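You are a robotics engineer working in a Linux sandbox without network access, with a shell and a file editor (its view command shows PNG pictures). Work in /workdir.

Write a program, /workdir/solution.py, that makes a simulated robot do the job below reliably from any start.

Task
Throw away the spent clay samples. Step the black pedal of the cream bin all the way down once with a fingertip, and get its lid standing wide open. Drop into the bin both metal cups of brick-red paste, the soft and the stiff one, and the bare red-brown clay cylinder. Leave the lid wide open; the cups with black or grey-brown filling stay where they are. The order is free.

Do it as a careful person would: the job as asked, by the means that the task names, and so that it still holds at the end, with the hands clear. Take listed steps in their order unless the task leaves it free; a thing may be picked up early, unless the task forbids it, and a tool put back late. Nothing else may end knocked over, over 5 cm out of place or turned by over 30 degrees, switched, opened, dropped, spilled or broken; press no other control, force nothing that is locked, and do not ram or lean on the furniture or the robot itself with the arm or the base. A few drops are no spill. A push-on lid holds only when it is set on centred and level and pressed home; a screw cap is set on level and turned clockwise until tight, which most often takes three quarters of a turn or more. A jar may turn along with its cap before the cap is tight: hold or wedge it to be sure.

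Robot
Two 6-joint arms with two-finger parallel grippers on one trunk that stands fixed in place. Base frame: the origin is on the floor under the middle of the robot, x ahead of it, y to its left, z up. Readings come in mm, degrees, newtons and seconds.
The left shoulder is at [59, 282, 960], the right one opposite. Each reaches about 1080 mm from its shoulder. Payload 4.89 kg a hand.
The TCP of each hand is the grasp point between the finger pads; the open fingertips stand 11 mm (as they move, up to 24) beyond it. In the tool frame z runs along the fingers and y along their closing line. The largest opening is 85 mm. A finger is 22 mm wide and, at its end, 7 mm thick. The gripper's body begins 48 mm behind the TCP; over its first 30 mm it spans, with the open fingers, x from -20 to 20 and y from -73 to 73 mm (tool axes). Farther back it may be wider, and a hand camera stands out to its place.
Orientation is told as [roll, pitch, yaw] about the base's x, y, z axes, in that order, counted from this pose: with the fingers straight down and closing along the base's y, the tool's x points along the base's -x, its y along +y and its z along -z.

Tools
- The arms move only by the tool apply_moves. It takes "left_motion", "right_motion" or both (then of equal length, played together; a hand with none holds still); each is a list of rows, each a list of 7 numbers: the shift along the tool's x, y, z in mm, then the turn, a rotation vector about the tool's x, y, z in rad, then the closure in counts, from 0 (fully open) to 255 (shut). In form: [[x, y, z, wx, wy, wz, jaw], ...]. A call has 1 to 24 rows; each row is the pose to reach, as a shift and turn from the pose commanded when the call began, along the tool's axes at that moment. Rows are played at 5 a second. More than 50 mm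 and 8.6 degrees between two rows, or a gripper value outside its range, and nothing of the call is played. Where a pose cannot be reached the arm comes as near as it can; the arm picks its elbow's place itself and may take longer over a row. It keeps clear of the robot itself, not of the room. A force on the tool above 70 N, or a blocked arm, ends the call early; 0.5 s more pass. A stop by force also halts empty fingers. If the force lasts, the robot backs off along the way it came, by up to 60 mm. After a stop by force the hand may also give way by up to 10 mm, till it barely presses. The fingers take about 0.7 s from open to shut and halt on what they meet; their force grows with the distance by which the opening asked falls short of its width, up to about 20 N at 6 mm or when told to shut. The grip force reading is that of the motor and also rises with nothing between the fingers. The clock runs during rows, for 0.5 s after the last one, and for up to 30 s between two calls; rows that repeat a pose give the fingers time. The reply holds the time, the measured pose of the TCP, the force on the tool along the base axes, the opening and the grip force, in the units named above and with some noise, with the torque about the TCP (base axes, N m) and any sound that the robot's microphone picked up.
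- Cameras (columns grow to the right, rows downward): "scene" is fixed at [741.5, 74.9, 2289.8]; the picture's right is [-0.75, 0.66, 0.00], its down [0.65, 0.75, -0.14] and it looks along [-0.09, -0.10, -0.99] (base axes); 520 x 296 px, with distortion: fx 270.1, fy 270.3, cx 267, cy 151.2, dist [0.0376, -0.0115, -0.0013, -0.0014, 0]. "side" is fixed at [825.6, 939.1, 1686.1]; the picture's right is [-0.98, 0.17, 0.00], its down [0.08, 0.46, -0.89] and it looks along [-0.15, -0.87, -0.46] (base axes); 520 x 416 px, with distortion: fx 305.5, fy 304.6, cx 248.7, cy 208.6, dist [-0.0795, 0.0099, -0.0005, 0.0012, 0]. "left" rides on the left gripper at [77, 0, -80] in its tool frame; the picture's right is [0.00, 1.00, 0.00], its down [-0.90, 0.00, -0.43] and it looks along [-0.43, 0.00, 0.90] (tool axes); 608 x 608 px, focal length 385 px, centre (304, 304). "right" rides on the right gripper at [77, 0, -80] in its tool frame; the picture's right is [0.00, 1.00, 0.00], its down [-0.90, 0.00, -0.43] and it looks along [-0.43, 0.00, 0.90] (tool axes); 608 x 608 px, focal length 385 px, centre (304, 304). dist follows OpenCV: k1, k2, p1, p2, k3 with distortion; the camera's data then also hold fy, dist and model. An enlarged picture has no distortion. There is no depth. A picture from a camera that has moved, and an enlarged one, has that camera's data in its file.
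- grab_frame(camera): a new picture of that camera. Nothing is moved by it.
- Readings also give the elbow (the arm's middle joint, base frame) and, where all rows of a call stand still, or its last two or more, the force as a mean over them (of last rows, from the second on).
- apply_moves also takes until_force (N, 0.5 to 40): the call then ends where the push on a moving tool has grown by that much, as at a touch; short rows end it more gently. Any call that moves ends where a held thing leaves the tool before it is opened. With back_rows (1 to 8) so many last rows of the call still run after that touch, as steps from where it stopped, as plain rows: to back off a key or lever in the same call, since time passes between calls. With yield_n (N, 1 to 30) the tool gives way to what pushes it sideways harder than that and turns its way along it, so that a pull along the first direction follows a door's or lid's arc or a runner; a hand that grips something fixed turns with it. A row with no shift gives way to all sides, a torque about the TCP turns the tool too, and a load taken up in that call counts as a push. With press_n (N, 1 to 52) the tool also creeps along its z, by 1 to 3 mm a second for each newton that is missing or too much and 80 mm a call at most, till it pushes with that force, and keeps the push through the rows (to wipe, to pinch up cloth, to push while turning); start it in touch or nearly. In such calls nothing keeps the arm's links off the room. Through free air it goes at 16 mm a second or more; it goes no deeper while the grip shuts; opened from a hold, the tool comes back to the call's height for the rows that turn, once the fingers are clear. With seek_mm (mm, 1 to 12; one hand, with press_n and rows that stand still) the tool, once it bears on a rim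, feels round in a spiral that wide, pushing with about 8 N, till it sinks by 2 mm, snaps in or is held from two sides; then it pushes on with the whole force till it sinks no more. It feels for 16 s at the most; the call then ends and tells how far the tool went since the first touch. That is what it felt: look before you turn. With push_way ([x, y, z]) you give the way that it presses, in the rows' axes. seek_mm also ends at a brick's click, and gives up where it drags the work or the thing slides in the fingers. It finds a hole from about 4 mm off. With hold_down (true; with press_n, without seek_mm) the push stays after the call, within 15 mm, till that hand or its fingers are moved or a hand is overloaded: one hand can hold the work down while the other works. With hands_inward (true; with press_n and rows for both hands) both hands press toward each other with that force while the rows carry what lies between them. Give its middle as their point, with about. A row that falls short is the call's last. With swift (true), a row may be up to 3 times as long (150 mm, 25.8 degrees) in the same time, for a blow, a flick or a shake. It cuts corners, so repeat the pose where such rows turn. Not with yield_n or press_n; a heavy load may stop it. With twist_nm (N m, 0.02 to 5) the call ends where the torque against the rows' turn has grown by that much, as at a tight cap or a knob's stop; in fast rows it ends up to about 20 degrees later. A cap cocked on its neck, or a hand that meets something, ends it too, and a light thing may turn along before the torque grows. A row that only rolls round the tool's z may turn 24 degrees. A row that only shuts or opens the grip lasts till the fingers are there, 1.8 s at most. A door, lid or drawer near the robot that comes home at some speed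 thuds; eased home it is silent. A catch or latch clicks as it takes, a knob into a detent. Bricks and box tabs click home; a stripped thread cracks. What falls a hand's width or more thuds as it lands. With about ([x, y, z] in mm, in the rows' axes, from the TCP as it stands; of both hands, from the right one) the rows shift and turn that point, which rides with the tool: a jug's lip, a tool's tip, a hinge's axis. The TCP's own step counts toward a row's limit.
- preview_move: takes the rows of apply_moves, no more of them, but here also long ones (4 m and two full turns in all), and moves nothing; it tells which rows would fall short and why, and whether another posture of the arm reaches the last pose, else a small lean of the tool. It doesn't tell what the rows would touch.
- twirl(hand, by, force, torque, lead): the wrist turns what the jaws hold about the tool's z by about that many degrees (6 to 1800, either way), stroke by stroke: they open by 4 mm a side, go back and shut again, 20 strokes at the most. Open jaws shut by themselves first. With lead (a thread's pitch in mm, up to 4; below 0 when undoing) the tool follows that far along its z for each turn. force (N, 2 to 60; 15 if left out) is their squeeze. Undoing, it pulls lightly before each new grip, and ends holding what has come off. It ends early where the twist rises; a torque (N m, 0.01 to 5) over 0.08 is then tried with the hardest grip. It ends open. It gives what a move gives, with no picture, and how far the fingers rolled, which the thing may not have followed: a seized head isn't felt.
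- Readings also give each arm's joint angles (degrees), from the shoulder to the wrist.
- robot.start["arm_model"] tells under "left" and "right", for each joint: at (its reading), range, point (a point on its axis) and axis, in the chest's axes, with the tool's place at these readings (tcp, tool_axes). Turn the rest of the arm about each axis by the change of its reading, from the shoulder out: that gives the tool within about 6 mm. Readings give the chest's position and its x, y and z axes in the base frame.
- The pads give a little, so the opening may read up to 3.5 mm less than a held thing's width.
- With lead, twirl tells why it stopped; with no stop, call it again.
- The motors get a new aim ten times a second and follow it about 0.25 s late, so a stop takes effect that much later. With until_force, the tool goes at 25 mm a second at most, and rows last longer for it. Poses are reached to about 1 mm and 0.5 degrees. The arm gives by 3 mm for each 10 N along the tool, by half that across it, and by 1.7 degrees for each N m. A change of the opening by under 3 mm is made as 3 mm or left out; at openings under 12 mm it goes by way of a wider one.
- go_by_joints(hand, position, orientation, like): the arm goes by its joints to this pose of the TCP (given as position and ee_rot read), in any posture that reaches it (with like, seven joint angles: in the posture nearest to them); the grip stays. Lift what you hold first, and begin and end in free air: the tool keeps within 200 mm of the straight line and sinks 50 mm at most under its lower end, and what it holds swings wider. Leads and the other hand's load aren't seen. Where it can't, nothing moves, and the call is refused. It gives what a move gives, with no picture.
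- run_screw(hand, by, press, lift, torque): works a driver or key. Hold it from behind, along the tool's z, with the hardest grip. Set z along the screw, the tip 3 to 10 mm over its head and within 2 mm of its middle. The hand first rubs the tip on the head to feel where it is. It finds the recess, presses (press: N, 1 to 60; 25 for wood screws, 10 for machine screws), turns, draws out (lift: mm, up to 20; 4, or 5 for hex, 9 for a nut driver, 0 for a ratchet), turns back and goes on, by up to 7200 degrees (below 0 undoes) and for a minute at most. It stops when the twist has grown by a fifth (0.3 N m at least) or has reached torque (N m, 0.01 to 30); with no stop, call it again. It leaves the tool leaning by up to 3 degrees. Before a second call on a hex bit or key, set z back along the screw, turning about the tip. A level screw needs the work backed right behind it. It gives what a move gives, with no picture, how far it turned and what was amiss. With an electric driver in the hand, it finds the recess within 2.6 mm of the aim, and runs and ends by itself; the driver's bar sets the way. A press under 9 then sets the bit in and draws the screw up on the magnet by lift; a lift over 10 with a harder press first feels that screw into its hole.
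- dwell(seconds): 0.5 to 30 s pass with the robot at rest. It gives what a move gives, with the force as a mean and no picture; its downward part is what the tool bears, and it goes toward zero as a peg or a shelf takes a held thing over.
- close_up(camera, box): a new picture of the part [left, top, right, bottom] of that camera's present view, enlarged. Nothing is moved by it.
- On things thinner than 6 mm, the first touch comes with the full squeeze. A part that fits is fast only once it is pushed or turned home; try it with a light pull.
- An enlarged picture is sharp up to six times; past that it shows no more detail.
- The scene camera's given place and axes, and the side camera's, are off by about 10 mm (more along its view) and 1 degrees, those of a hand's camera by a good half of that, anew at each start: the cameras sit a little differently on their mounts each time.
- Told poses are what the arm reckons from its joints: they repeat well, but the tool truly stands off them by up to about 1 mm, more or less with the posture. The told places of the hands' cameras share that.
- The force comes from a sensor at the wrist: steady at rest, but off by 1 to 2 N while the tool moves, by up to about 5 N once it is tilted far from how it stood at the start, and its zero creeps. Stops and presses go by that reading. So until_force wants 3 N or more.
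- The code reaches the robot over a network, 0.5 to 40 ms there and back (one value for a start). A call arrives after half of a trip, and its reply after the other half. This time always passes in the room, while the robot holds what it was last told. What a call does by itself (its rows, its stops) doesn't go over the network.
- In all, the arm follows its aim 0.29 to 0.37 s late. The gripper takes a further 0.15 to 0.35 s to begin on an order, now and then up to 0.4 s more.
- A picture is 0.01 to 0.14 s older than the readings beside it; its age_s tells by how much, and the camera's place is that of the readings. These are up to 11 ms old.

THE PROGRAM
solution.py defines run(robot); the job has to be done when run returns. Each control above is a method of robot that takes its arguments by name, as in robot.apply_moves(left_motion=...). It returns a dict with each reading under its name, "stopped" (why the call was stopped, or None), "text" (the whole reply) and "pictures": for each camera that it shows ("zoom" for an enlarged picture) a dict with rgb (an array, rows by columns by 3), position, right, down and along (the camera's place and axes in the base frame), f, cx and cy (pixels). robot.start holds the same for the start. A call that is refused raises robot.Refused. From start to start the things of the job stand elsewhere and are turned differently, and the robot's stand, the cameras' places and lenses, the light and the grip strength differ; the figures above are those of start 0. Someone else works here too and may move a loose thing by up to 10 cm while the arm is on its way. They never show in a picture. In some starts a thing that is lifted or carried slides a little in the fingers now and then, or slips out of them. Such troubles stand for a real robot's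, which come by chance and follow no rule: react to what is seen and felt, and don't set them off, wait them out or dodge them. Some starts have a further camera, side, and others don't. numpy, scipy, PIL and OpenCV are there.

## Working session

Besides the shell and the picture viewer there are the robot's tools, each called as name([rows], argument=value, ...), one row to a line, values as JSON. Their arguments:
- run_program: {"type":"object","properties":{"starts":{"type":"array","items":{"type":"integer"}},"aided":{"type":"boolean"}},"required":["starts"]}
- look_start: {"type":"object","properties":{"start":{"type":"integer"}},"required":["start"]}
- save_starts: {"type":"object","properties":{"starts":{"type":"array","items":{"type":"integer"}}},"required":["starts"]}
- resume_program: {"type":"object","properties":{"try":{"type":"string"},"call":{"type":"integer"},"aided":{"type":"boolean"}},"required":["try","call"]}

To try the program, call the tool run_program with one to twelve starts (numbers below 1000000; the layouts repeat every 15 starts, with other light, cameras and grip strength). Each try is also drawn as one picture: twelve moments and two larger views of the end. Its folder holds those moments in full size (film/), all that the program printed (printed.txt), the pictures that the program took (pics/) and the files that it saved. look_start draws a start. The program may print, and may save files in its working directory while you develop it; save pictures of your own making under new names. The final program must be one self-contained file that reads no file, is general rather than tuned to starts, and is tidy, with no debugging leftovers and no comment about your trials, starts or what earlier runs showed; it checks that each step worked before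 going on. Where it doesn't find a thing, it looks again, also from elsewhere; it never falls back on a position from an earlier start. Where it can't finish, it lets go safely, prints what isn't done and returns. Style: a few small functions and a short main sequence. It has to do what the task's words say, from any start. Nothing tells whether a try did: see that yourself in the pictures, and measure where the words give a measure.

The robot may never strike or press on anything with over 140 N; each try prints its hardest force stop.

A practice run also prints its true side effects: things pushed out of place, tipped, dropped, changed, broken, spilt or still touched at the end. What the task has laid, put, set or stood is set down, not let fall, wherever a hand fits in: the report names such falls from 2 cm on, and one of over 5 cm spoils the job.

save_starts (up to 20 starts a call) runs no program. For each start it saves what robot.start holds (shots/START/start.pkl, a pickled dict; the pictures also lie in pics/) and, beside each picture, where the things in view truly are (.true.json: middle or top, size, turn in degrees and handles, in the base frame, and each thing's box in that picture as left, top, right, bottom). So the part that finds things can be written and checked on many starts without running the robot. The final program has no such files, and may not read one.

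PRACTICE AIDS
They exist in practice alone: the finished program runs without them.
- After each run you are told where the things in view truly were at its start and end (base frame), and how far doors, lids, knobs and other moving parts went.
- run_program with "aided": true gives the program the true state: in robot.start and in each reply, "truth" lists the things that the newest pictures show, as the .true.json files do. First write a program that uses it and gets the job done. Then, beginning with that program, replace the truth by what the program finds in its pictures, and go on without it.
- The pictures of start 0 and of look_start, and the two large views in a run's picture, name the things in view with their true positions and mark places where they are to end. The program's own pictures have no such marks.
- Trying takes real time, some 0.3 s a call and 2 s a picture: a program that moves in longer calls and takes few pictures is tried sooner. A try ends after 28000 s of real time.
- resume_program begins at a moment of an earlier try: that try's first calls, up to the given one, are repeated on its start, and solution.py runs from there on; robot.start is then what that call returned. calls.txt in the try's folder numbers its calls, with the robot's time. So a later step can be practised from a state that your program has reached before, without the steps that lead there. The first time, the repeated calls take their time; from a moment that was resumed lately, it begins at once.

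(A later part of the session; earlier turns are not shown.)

View /workdir/dev/check303.png

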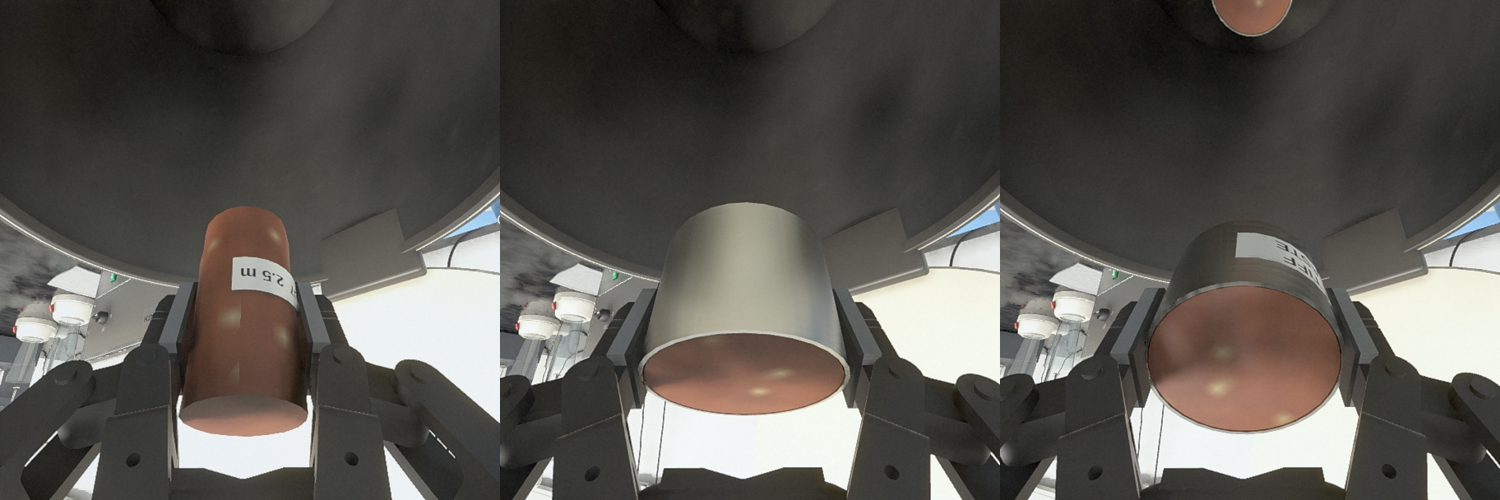

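View /workdir/runs/023_start302/film.png

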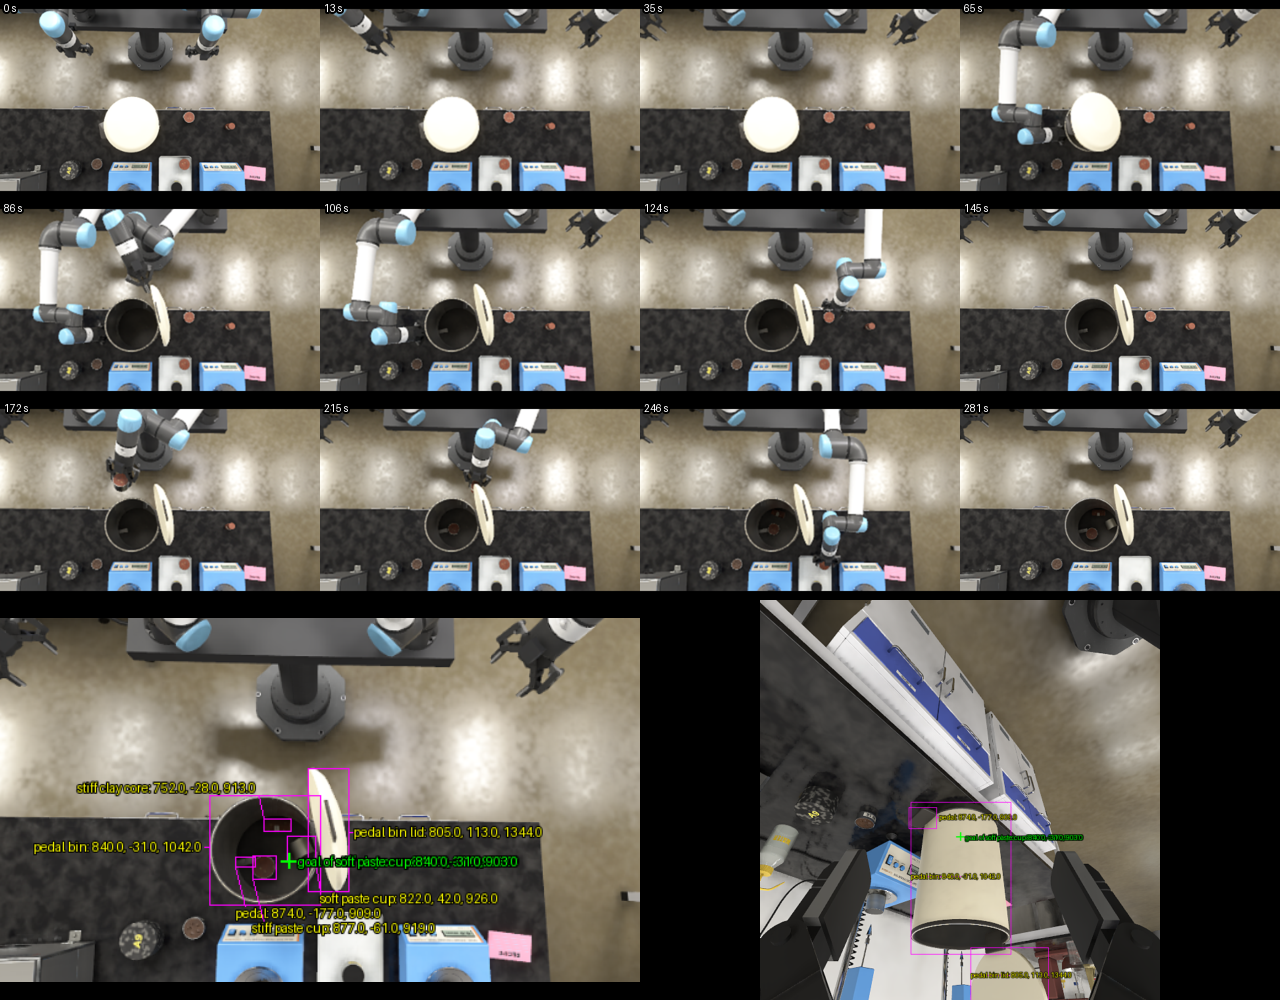

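run_program(starts=[312,313,314,4517,8123,15024,27183,31416,57722,141421,662607,987654])

```text
start 312: the program ran to its end; ended at 216 s after 101 calls; force stops 0; side effects: none; picture: runs/024_start312/film.png
truly, at the start (base frame, mm): pedal middle [545.0, -59.0, 909.0], turned to -0.0 degrees (shut 0.0, open 6.0); pedal bin lid middle [692.0, -37.0, 1233.0], turned to -0.0 degrees (shut 0.0, open 94.0); stiff paste cup middle [688.0, 209.0, 895.0], turned -151.0 degrees; pedal bin middle [693.0, -37.0, 1042.0], turned -81.0 degrees; stiff clay core middle [715.0, 427.0, 908.0], turned -43.0 degrees; soft paste cup middle [933.0, 231.0, 899.0], turned 7.0 degrees
truly, at the end (base frame, mm): pedal middle [545.0, -59.0, 909.0], turned to -0.0 degrees (shut 0.0, open 6.0); pedal bin lid middle [839.0, -15.0, 1344.0], turned to 94.0 degrees (shut 0.0, open 94.0); stiff paste cup middle [756.0, -75.0, 919.0], turned -149.0 degrees; pedal bin middle [693.0, -37.0, 1042.0], turned -81.0 degrees; stiff clay core middle [709.0, -36.0, 932.0], turned -93.0 degrees; soft paste cup middle [662.0, -70.0, 926.0], turned 110.0 degrees
truly, parts that move: pedal turns from 0 (shut) to 6 (open) degrees: -0 at the start, -0 to 6.5 on the way, -0 at the end; pedal bin lid turns from 0 (shut) to 94 (open) degrees: -0 at the start, -0 to 94 on the way, 94 at the end; sealant penetrometer start button slides from 0 (shut) to 4 (open) mm: -0 at the start, -0 to -0 on the way, -0 at the end; sealant penetrometer zero button slides from 0 (shut) to 4 (open) mm: -0 at the start, -0 to -0 on the way, -0 at the end; sealant penetrometer power switch turns from -7 (shut) to 7 (open) degrees: 7 at the start, 7 to 7 on the way, 7 at the end; bath cabinet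 left drawer slides from 0 (shut) to 360 (open) mm: 0 at the start, 0 to 0 on the way, 0 at the end; cone cabinet right drawer slides from 0 (shut) to 360 (open) mm: 0 at the start, 0 to 0 on the way, 0 at the end; sealant penetrometer head slides from 0 (shut) to 88 (open) mm: 0 at the start, 0 to 0 on the way, 0 at the end
The samples are in the bin and its lid stands wide open.

start 313: the program ran to its end; ended at 216 s after 101 calls; force stops 0; side effects: none; picture: runs/024_start313/film.png
truly, at the start (base frame, mm): pedal middle [630.0, -150.0, 909.0], turned to -0.0 degrees (shut 0.0, open 6.0); pedal bin lid middle [779.0, -150.0, 1233.0], turned to -0.0 degrees (shut 0.0, open 94.0); stiff paste cup middle [679.0, 226.0, 895.0], turned 35.0 degrees; pedal bin middle [780.0, -150.0, 1042.0], turned -90.0 degrees; stiff clay core middle [744.0, 372.0, 908.0], turned -152.0 degrees; soft paste cup middle [944.0, 169.0, 899.0], turned 3.0 degrees
truly, at the end (base frame, mm): pedal middle [630.0, -150.0, 909.0], turned to -0.0 degrees (shut 0.0, open 6.0); pedal bin lid middle [928.0, -150.0, 1344.0], turned to 94.0 degrees (shut 0.0, open 94.0); stiff paste cup middle [834.0, -215.0, 919.0], turned 18.0 degrees; pedal bin middle [780.0, -150.0, 1042.0], turned -90.0 degrees; stiff clay core middle [801.0, -69.0, 913.0], turned 60.0 degrees; soft paste cup middle [826.0, -139.0, 919.0], turned -57.0 degrees
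truly, parts that move: pedal turns from 0 (shut) to 6 (open) degrees: -0 at the start, -0 to 6.5 on the way, -0 at the end; pedal bin lid turns from 0 (shut) to 94 (open) degrees: -0 at the start, -0 to 94 on the way, 94 at the end; sealant penetrometer start button slides from 0 (shut) to 4 (open) mm: -0 at the start, -0 to -0 on the way, -0 at the end; sealant penetrometer zero button slides from 0 (shut) to 4 (open) mm: -0 at the start, -0 to -0 on the way, -0 at the end; sealant penetrometer power switch turns from -7 (shut) to 7 (open) degrees: 7 at the start, 7 to 7 on the way, 7 at the end; bath cabinet left drawer slides from 0 (shut) to 360 (open) mm: 0 at the start, 0 to 0 on the way, 0 at the end; sealant penetrometer head slides from 0 (shut) to 88 (open) mm: 0 at the start, 0 to 0 on the way, 0 at the end; sealant penetrometer cone slides from 0 (shut) to 35 (open) mm: 0 at the start, 0 to 0 on the way, 0 at the end
The samples are in the bin and its lid stands wide open.

start 314: the program ran to its end; ended at 220 s after 102 calls; force stops 0; side effects: none; picture: runs/024_start314/film.png
truly, at the start (base frame, mm): pedal middle [630.0, -150.0, 909.0], turned to -0.0 degrees (shut 0.0, open 6.0); pedal bin lid middle [779.0, -150.0, 1233.0], turned to -0.0 degrees (shut 0.0, open 94.0); stiff paste cup middle [833.0, 335.0, 895.0], turned 65.0 degrees; pedal bin middle [780.0, -150.0, 1042.0], turned -90.0 degrees; stiff clay core middle [810.0, 438.0, 908.0], turned 50.0 degrees; soft paste cup middle [955.0, 242.0, 899.0], turned 143.0 degrees
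truly, at the end (base frame, mm): pedal middle [631.0, -151.0, 909.0], turned to -0.0 degrees (shut 0.0, open 6.0); pedal bin lid middle [929.0, -151.0, 1344.0], turned to 94.0 degrees (shut 0.0, open 94.0); stiff paste cup middle [853.0, -145.0, 926.0], turned -113.0 degrees; pedal bin middle [781.0, -151.0, 1042.0], turned -90.0 degrees; stiff clay core middle [747.0, -136.0, 913.0], turned 63.0 degrees; soft paste cup middle [731.0, -209.0, 926.0], turned -9.0 degrees
truly, parts that move: pedal turns from 0 (shut) to 6 (open) degrees: -0 at the start, -0 to 6.5 on the way, -0 at the end; pedal bin lid turns from 0 (shut) to 94 (open) degrees: -0 at the start, -0 to 94 on the way, 94 at the end; sealant penetrometer start button slides from 0 (shut) to 4 (open) mm: -0 at the start, -0 to -0 on the way, -0 at the end; sealant penetrometer zero button slides from 0 (shut) to 4 (open) mm: -0 at the start, -0 to -0 on the way, -0 at the end; sealant penetrometer power switch turns from -7 (shut) to 7 (open) degrees: 7 at the start, 7 to 7 on the way, 7 at the end; bath cabinet left drawer slides from 0 (shut) to 360 (open) mm: 0 at the start, 0 to 0 on the way, 0 at the end; bath cabinet right drawer slides from 0 (shut) to 360 (open) mm: 0 at the start, 0 to 0 on the way, 0 at the end; sealant penetrometer head slides from 0 (shut) to 88 (open) mm: 0 at the start, 0 to 0 on the way, 0 at the end
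The samples are in the bin and its lid stands wide open.

start 4517: the program ran to its end; ended at 244 s after 113 calls; force stops 0; side effects: none; picture: runs/024_start4517/film.png
truly, at the start (base frame, mm): pedal middle [875.0, -177.0, 909.0], turned to -0.0 degrees (shut 0.0, open 6.0); pedal bin lid middle [840.0, -32.0, 1233.0], turned to -0.0 degrees (shut 0.0, open 94.0); stiff paste cup middle [778.0, 270.0, 895.0], turned -48.0 degrees; pedal bin middle [840.0, -31.0, 1042.0], turned 13.0 degrees; stiff clay core middle [829.0, 513.0, 908.0], turned 46.0 degrees; soft paste cup middle [1047.0, 240.0, 899.0], turned 165.0 degrees
truly, at the end (base frame, mm): pedal middle [875.0, -177.0, 909.0], turned to -0.0 degrees (shut 0.0, open 6.0); pedal bin lid middle [805.0, 113.0, 1344.0], turned to 94.0 degrees (shut 0.0, open 94.0); stiff paste cup middle [803.0, -102.0, 926.0], turned 140.0 degrees; pedal bin middle [840.0, -31.0, 1042.0], turned 13.0 degrees; stiff clay core middle [830.0, -54.0, 932.0], turned 12.0 degrees; soft paste cup middle [771.0, -17.0, 926.0], turned 45.0 degrees
truly, parts that move: pedal turns from 0 (shut) to 6 (open) degrees: -0 at the start, -0 to 6.5 on the way, -0 at the end; pedal bin lid turns from 0 (shut) to 94 (open) degrees: -0 at the start, -0 to 94 on the way, 94 at the end; sealant penetrometer power switch turns from -7 (shut) to 7 (open) degrees: 7 at the start, 7 to 7 on the way, 7 at the end; sealant penetrometer zero button slides from 0 (shut) to 4 (open) mm: -0 at the start, -0 to -0 on the way, -0 at the end; sealant penetrometer start button slides from 0 (shut) to 4 (open) mm: -0 at the start, -0 to -0 on the way, -0 at the end; sealant penetrometer cone slides from 0 (shut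) to 35 (open) mm: 0 at the start, 0 to 0 on the way, 0 at the end; bath cabinet left drawer slides from 0 (shut) to 360 (open) mm: 0 at the start, 0 to 0 on the way, 0 at the end; bath cabinet right drawer slides from 0 (shut) to 360 (open) mm: 0 at the start, 0 to 0 on the way, 0 at the end
The samples are in the bin and its lid stands wide open.

start 8123: the program ran to its end; ended at 221 s after 102 calls; force stops 0; side effects: none; picture: runs/024_start8123/film.png
truly, at the start (base frame, mm): pedal middle [630.0, -200.0, 909.0], turned to -0.0 degrees (shut 0.0, open 6.0); pedal bin lid middle [779.0, -200.0, 1233.0], turned to -0.0 degrees (shut 0.0, open 94.0); stiff paste cup middle [745.0, 147.0, 895.0], turned -75.0 degrees; pedal bin middle [780.0, -200.0, 1042.0], turned -90.0 degrees; stiff clay core middle [882.0, 375.0, 908.0], turned 47.0 degrees; soft paste cup middle [977.0, 186.0, 899.0], turned 68.0 degrees
truly, at the end (base frame, mm): pedal middle [630.0, -200.0, 909.0], turned to -0.0 degrees (shut 0.0, open 6.0); pedal bin lid middle [928.0, -200.0, 1344.0], turned to 94.0 degrees (shut 0.0, open 94.0); stiff paste cup middle [857.0, -237.0, 919.0], turned -109.0 degrees; pedal bin middle [780.0, -200.0, 1042.0], turned -90.0 degrees; stiff clay core middle [779.0, -117.0, 913.0], turned -98.0 degrees; soft paste cup middle [728.0, -159.0, 926.0], turned -120.0 degrees
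truly, parts that move: pedal turns from 0 (shut) to 6 (open) degrees: -0 at the start, -0 to 6.5 on the way, -0 at the end; pedal bin lid turns from 0 (shut) to 94 (open) degrees: -0 at the start, -0 to 94 on the way, 94 at the end; sealant penetrometer start button slides from 0 (shut) to 4 (open) mm: -0 at the start, -0 to -0 on the way, -0 at the end; sealant penetrometer power switch turns from -7 (shut) to 7 (open) degrees: 7 at the start, 7 to 7 on the way, 7 at the end; bath cabinet left drawer slides from 0 (shut) to 360 (open) mm: 0 at the start, 0 to 0 on the way, 0 at the end; sealant penetrometer head slides from 0 (shut) to 88 (open) mm: 0 at the start, 0 to 0 on the way, 0 at the end; sealant penetrometer cone slides from 0 (shut) to 35 (open) mm: 0 at the start, 0 to 0 on the way, 0 at the end; sealant penetrometer clamp knob turns from 0 (shut) to 90 (open) degrees: 0 at the start, 0 to 0 on the way, 0 at the end
The samples are in the bin and its lid stands wide open.

start 15024: the program ran to its end; ended at 254 s after 123 calls; force stops 0; side effects: none; picture: runs/024_start15024/film.png
truly, at the start (base frame, mm): pedal middle [744.0, -304.0, 909.0], turned to -0.0 degrees (shut 0.0, open 6.0); pedal bin lid middle [740.0, -155.0, 1233.0], turned to -0.0 degrees (shut 0.0, open 94.0); stiff paste cup middle [654.0, 35.0, 895.0], turned 124.0 degrees; pedal bin middle [740.0, -154.0, 1042.0], turned 2.0 degrees; stiff clay core middle [623.0, 127.0, 908.0], turned 141.0 degrees; soft paste cup middle [926.0, 86.0, 899.0], turned 176.0 degrees
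truly, at the end (base frame, mm): pedal middle [745.0, -304.0, 909.0], turned to -0.0 degrees (shut 0.0, open 6.0); pedal bin lid middle [737.0, -6.0, 1344.0], turned to 94.0 degrees (shut 0.0, open 94.0); stiff paste cup middle [816.0, -177.0, 926.0], turned 92.0 degrees; pedal bin middle [741.0, -154.0, 1042.0], turned 2.0 degrees; stiff clay core middle [687.0, -104.0, 913.0], turned -167.0 degrees; soft paste cup middle [742.0, -77.0, 926.0], turned 132.0 degrees
truly, parts that move: pedal turns from 0 (shut) to 6 (open) degrees: -0 at the start, -0 to 6.5 on the way, -0 at the end; pedal bin lid turns from 0 (shut) to 94 (open) degrees: -0 at the start, -0 to 94 on the way, 94 at the end; sealant penetrometer power switch turns from -7 (shut) to 7 (open) degrees: 7 at the start, 7 to 7 on the way, 7 at the end; sealant penetrometer zero button slides from 0 (shut) to 4 (open) mm: -0 at the start, -0 to -0 on the way, -0 at the end; sealant penetrometer cone slides from 0 (shut) to 35 (open) mm: 0 at the start, 0 to 0 on the way, 0 at the end; bath cabinet left drawer slides from 0 (shut) to 360 (open) mm: 0 at the start, 0 to 0 on the way, 0 at the end; sealant penetrometer start button slides from 0 (shut) to 4 (open) mm: -0 at the start, -0 to -0 on the way, -0 at the end; bath cabinet right drawer slides from 0 (shut) to 360 (open) mm: 0 at the start, 0 to 0 on the way, 0 at the end
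The samples are in the bin and its lid stands wide open.

start 27183: the program ran to its end; ended at 230 s after 108 calls; force stops 0; side effects: none; picture: runs/024_start27183/film.png
truly, at the start (base frame, mm): pedal middle [546.0, 201.0, 909.0], turned to -0.0 degrees (shut 0.0, open 6.0); pedal bin lid middle [643.0, 314.0, 1233.0], turned to -0.0 degrees (shut 0.0, open 94.0); stiff paste cup middle [269.0, 695.0, 895.0], turned -64.0 degrees; pedal bin middle [644.0, 315.0, 1042.0], turned -41.0 degrees; stiff clay core middle [398.0, 735.0, 908.0], turned -74.0 degrees; soft paste cup middle [543.0, 765.0, 899.0], turned 78.0 degrees
truly, at the end (base frame, mm): pedal middle [546.0, 201.0, 909.0], turned to -0.0 degrees (shut 0.0, open 6.0); pedal bin lid middle [740.0, 426.0, 1344.0], turned to 94.0 degrees (shut 0.0, open 94.0); stiff paste cup middle [703.0, 338.0, 919.0], turned -135.0 degrees; pedal bin middle [644.0, 314.0, 1042.0], turned -41.0 degrees; stiff clay core middle [592.0, 259.0, 932.0], turned 38.0 degrees; soft paste cup middle [568.0, 314.0, 925.0], turned -156.0 degrees; sealant penetrometer head middle [831.0, 687.0, 1334.0], slid to 0.0 (shut 0.0, open 88.0); sealant penetrometer cone middle [817.0, 668.0, 1181.0], slid to 0.0 (shut 0.0, open 35.0)
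truly, parts that move: pedal turns from 0 (shut) to 6 (open) degrees: -0 at the start, -0 to 6.5 on the way, -0 at the end; pedal bin lid turns from 0 (shut) to 94 (open) degrees: -0 at the start, -0 to 94 on the way, 94 at the end; sealant penetrometer head slides from 0 (shut) to 88 (open) mm: 0 at the start, 0 to 0 on the way, 0 at the end; sealant penetrometer cone slides from 0 (shut) to 35 (open) mm: 0 at the start, 0 to 0 on the way, 0 at the end; sealant penetrometer start button slides from 0 (shut) to 4 (open) mm: -0 at the start, -0 to -0 on the way, -0 at the end; sealant penetrometer power switch turns from -7 (shut) to 7 (open) degrees: 7 at the start, 7 to 7 on the way, 7 at the end; sealant penetrometer zero button slides from 0 (shut) to 4 (open) mm: -0 at the start, -0 to -0 on the way, -0 at the end; bath cabinet left drawer slides from 0 (shut) to 360 (open) mm: 0 at the start, 0 to 0 on the way, 0 at the end
The samples are in the bin and its lid stands wide open.

start 31416: the program ran to its end; ended at 218 s after 104 calls; force stops 0; side effects: none; picture: runs/024_start31416/film.png
truly, at the start (base frame, mm): pedal middle [580.0, -200.0, 909.0], turned to -0.0 degrees (shut 0.0, open 6.0); pedal bin lid middle [729.0, -200.0, 1233.0], turned to -0.0 degrees (shut 0.0, open 94.0); stiff paste cup middle [792.0, -15.0, 895.0], turned -76.0 degrees; pedal bin middle [730.0, -200.0, 1042.0], turned -90.0 degrees; stiff clay core middle [653.0, 308.0, 908.0], turned 31.0 degrees; soft paste cup middle [921.0, 182.0, 899.0], turned 37.0 degrees
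truly, at the end (base frame, mm): pedal middle [580.0, -201.0, 909.0], turned to -0.0 degrees (shut 0.0, open 6.0); pedal bin lid middle [878.0, -200.0, 1344.0], turned to 94.0 degrees (shut 0.0, open 94.0); stiff paste cup middle [809.0, -227.0, 919.0], turned 177.0 degrees; pedal bin middle [730.0, -200.0, 1042.0], turned -90.0 degrees; stiff clay core middle [689.0, -136.0, 913.0], turned 85.0 degrees; soft paste cup middle [752.0, -276.0, 926.0], turned -79.0 degrees
truly, parts that move: pedal turns from 0 (shut) to 6 (open) degrees: -0 at the start, -0 to 6.5 on the way, -0 at the end; pedal bin lid turns from 0 (shut) to 94 (open) degrees: -0 at the start, -0 to 94 on the way, 94 at the end; sealant penetrometer power switch turns from -7 (shut) to 7 (open) degrees: 7 at the start, 7 to 7 on the way, 7 at the end; sealant penetrometer zero button slides from 0 (shut) to 4 (open) mm: -0 at the start, -0 to -0 on the way, -0 at the end; sealant penetrometer start button slides from 0 (shut) to 4 (open) mm: -0 at the start, -0 to -0 on the way, -0 at the end; bath cabinet left drawer slides from 0 (shut) to 360 (open) mm: 0 at the start, 0 to 0 on the way, 0 at the end; sealant penetrometer head slides from 0 (shut) to 88 (open) mm: 0 at the start, 0 to 0 on the way, 0 at the end; sealant penetrometer cone slides from 0 (shut) to 35 (open) mm: 0 at the start, 0 to 0 on the way, 0 at the end
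The samples are in the bin and its lid stands wide open.

start 57722: the program ran to its end; ended at 256 s after 113 calls; force stops 0; side effects: none; picture: runs/024_start57722/film.png
truly, at the start (base frame, mm): pedal middle [875.0, -177.0, 909.0], turned to -0.0 degrees (shut 0.0, open 6.0); pedal bin lid middle [840.0, -32.0, 1233.0], turned to -0.0 degrees (shut 0.0, open 94.0); stiff paste cup middle [778.0, 270.0, 895.0], turned -48.0 degrees; pedal bin middle [840.0, -31.0, 1042.0], turned 13.0 degrees; stiff clay core middle [829.0, 513.0, 908.0], turned 46.0 degrees; soft paste cup middle [1047.0, 240.0, 899.0], turned 165.0 degrees
truly, at the end (base frame, mm): pedal middle [875.0, -177.0, 909.0], turned to -0.0 degrees (shut 0.0, open 6.0); pedal bin lid middle [805.0, 113.0, 1344.0], turned to 94.0 degrees (shut 0.0, open 94.0); stiff paste cup middle [838.0, -96.0, 919.0], turned -56.0 degrees; pedal bin middle [840.0, -31.0, 1042.0], turned 13.0 degrees; stiff clay core middle [818.0, 20.0, 913.0], turned -6.0 degrees; soft paste cup middle [782.0, -67.0, 919.0], turned -162.0 degrees
truly, parts that move: pedal turns from 0 (shut) to 6 (open) degrees: -0 at the start, -0 to 6.5 on the way, -0 at the end; pedal bin lid turns from 0 (shut) to 94 (open) degrees: -0 at the start, -0 to 94 on the way, 94 at the end; sealant penetrometer power switch turns from -7 (shut) to 7 (open) degrees: 7 at the start, 7 to 7 on the way, 7 at the end; sealant penetrometer zero button slides from 0 (shut) to 4 (open) mm: -0 at the start, -0 to -0 on the way, -0 at the end; sealant penetrometer start button slides from 0 (shut) to 4 (open) mm: -0 at the start, -0 to -0 on the way, -0 at the end; sealant penetrometer cone slides from 0 (shut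) to 35 (open) mm: 0 at the start, 0 to 0 on the way, 0 at the end; bath cabinet left drawer slides from 0 (shut) to 360 (open) mm: 0 at the start, 0 to 0 on the way, 0 at the end; bath cabinet right drawer slides from 0 (shut) to 360 (open) mm: 0 at the start, 0 to 0 on the way, 0 at the end
The samples are in the bin and its lid stands wide open.

start 141421: the program ran to its end; ended at 224 s after 106 calls; force stops 0; side effects: none; picture: runs/024_start141421/film.png
truly, at the start (base frame, mm): pedal middle [630.0, -200.0, 909.0], turned to -0.0 degrees (shut 0.0, open 6.0); pedal bin lid middle [779.0, -200.0, 1233.0], turned to -0.0 degrees (shut 0.0, open 94.0); stiff paste cup middle [819.0, -16.0, 895.0], turned 8.0 degrees; pedal bin middle [780.0, -200.0, 1042.0], turned -90.0 degrees; stiff clay core middle [824.0, 415.0, 908.0], turned 165.0 degrees; soft paste cup middle [945.0, 189.0, 899.0], turned -160.0 degrees
truly, at the end (base frame, mm): pedal middle [630.0, -200.0, 909.0], turned to -0.0 degrees (shut 0.0, open 6.0); pedal bin lid middle [928.0, -200.0, 1344.0], turned to 94.0 degrees (shut 0.0, open 94.0); stiff paste cup middle [844.0, -252.0, 919.0], turned 54.0 degrees; pedal bin middle [780.0, -200.0, 1042.0], turned -90.0 degrees; stiff clay core middle [724.0, -150.0, 913.0], turned 54.0 degrees; soft paste cup middle [791.0, -215.0, 919.0], turned 153.0 degrees
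truly, parts that move: pedal turns from 0 (shut) to 6 (open) degrees: -0 at the start, -0 to 6.5 on the way, -0 at the end; pedal bin lid turns from 0 (shut) to 94 (open) degrees: -0 at the start, -0 to 94 on the way, 94 at the end; sealant penetrometer start button slides from 0 (shut) to 4 (open) mm: -0 at the start, -0 to -0 on the way, -0 at the end; sealant penetrometer zero button slides from 0 (shut) to 4 (open) mm: -0 at the start, -0 to -0 on the way, -0 at the end; sealant penetrometer power switch turns from -7 (shut) to 7 (open) degrees: 7 at the start, 7 to 7 on the way, 7 at the end; bath cabinet left drawer slides from 0 (shut) to 360 (open) mm: 0 at the start, 0 to 0 on the way, 0 at the end; bath cabinet right drawer slides from 0 (shut) to 360 (open) mm: 0 at the start, 0 to 0 on the way, 0 at the end; sealant penetrometer head slides from 0 (shut) to 88 (open) mm: 0 at the start, 0 to 0 on the way, 0 at the end
The samples are in the bin and its lid stands wide open.

start 662607: the program ran to its end; ended at 211 s after 101 calls; force stops 0; side effects: none; picture: runs/024_start662607/film.png
truly, at the start (base frame, mm): pedal middle [545.0, -59.0, 909.0], turned to -0.0 degrees (shut 0.0, open 6.0); pedal bin lid middle [692.0, -37.0, 1233.0], turned to -0.0 degrees (shut 0.0, open 94.0); stiff paste cup middle [688.0, 209.0, 895.0], turned -151.0 degrees; pedal bin middle [693.0, -37.0, 1042.0], turned -81.0 degrees; stiff clay core middle [715.0, 427.0, 908.0], turned -43.0 degrees; soft paste cup middle [933.0, 231.0, 899.0], turned 7.0 degrees
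truly, at the end (base frame, mm): pedal middle [545.0, -59.0, 909.0], turned to -0.0 degrees (shut 0.0, open 6.0); pedal bin lid middle [839.0, -15.0, 1344.0], turned to 94.0 degrees (shut 0.0, open 94.0); stiff paste cup middle [744.0, -86.0, 919.0], turned -166.0 degrees; pedal bin middle [693.0, -37.0, 1042.0], turned -81.0 degrees; stiff clay core middle [693.0, -27.0, 932.0], turned -102.0 degrees; soft paste cup middle [658.0, -99.0, 926.0], turned -8.0 degrees
truly, parts that move: pedal turns from 0 (shut) to 6 (open) degrees: -0 at the start, -0 to 6.5 on the way, -0 at the end; pedal bin lid turns from 0 (shut) to 94 (open) degrees: -0 at the start, -0 to 94 on the way, 94 at the end; sealant penetrometer start button slides from 0 (shut) to 4 (open) mm: -0 at the start, -0 to -0 on the way, -0 at the end; sealant penetrometer zero button slides from 0 (shut) to 4 (open) mm: -0 at the start, -0 to -0 on the way, -0 at the end; sealant penetrometer power switch turns from -7 (shut) to 7 (open) degrees: 7 at the start, 7 to 7 on the way, 7 at the end; bath cabinet left drawer slides from 0 (shut) to 360 (open) mm: 0 at the start, 0 to 0 on the way, 0 at the end; cone cabinet right drawer slides from 0 (shut) to 360 (open) mm: 0 at the start, 0 to 0 on the way, 0 at the end; sealant penetrometer head slides from 0 (shut) to 88 (open) mm: 0 at the start, 0 to 0 on the way, 0 at the end
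The samples are in the bin and its lid stands wide open.

start 987654: the program ran to its end; ended at 241 s after 115 calls; force stops 0; side effects: none; picture: runs/024_start987654/film.png
truly, at the start (base frame, mm): pedal middle [744.0, -304.0, 909.0], turned to -0.0 degrees (shut 0.0, open 6.0); pedal bin lid middle [740.0, -155.0, 1233.0], turned to -0.0 degrees (shut 0.0, open 94.0); stiff paste cup middle [654.0, 35.0, 895.0], turned 124.0 degrees; pedal bin middle [740.0, -154.0, 1042.0], turned 2.0 degrees; stiff clay core middle [623.0, 127.0, 908.0], turned 141.0 degrees; soft paste cup middle [926.0, 86.0, 899.0], turned 176.0 degrees
truly, at the end (base frame, mm): pedal middle [746.0, -304.0, 909.0], turned to -0.0 degrees (shut 0.0, open 6.0); pedal bin lid middle [738.0, -6.0, 1344.0], turned to 94.0 degrees (shut 0.0, open 94.0); stiff paste cup middle [802.0, -180.0, 926.0], turned 109.0 degrees; pedal bin middle [742.0, -154.0, 1042.0], turned 2.0 degrees; stiff clay core middle [691.0, -136.0, 932.0], turned 128.0 degrees; soft paste cup middle [753.0, -232.0, 926.0], turned -172.0 degrees
truly, parts that move: pedal turns from 0 (shut) to 6 (open) degrees: -0 at the start, -0 to 6.5 on the way, -0 at the end; pedal bin lid turns from 0 (shut) to 94 (open) degrees: -0 at the start, -0 to 94 on the way, 94 at the end; sealant penetrometer power switch turns from -7 (shut) to 7 (open) degrees: 7 at the start, 7 to 7 on the way, 7 at the end; sealant penetrometer zero button slides from 0 (shut) to 4 (open) mm: -0 at the start, -0 to -0 on the way, -0 at the end; sealant penetrometer cone slides from 0 (shut) to 35 (open) mm: 0 at the start, 0 to 0 on the way, 0 at the end; bath cabinet left drawer slides from 0 (shut) to 360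 (open) mm: 0 at the start, 0 to 0 on the way, 0 at the end; sealant penetrometer start button slides from 0 (shut) to 4 (open) mm: -0 at the start, -0 to -0 on the way, -0 at the end; bath cabinet right drawer slides from 0 (shut) to 360 (open) mm: 0 at the start, 0 to 0 on the way, 0 at the end
The samples are in the bin and its lid stands wide open.
```

View /workdir/runs/024_start987654/film.png

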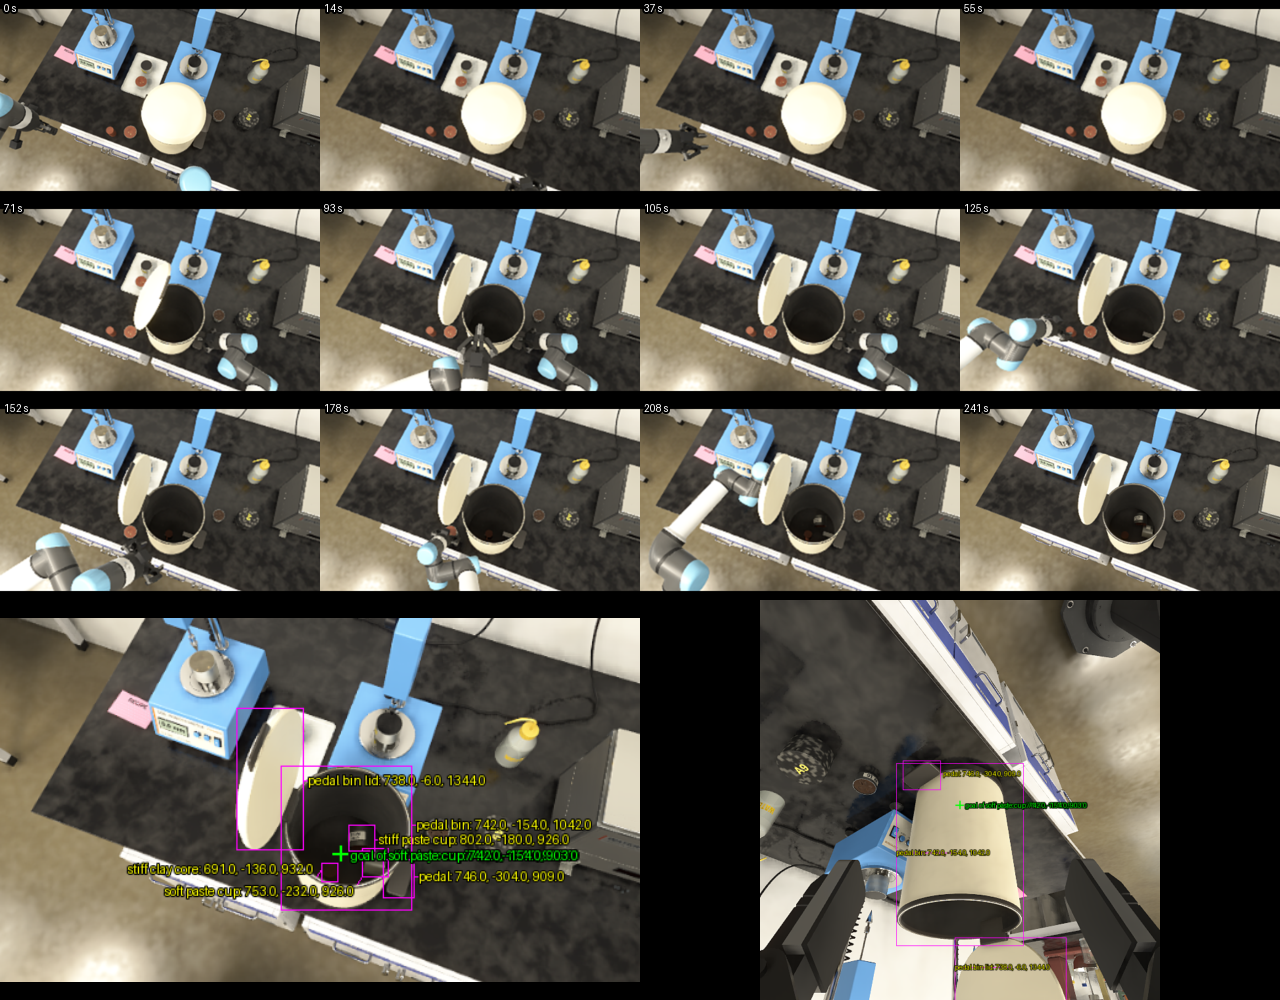

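```bash
cd /workdir && md5sum solution.py && grep -c Trouble runs/02[34]_start*/printed.txt | grep -v ':0'; grep -nE "open\(|pickle|json|truth|imwrite|\.save" solution.py
```

```text
24c014f974e21061f7f9b7583d3e0737  solution.py
runs/023_start302/printed.txt:1
runs/023_start303/printed.txt:1
659:def bin_is_open(rig):
807:            is_open = bin_is_open(rig)
```

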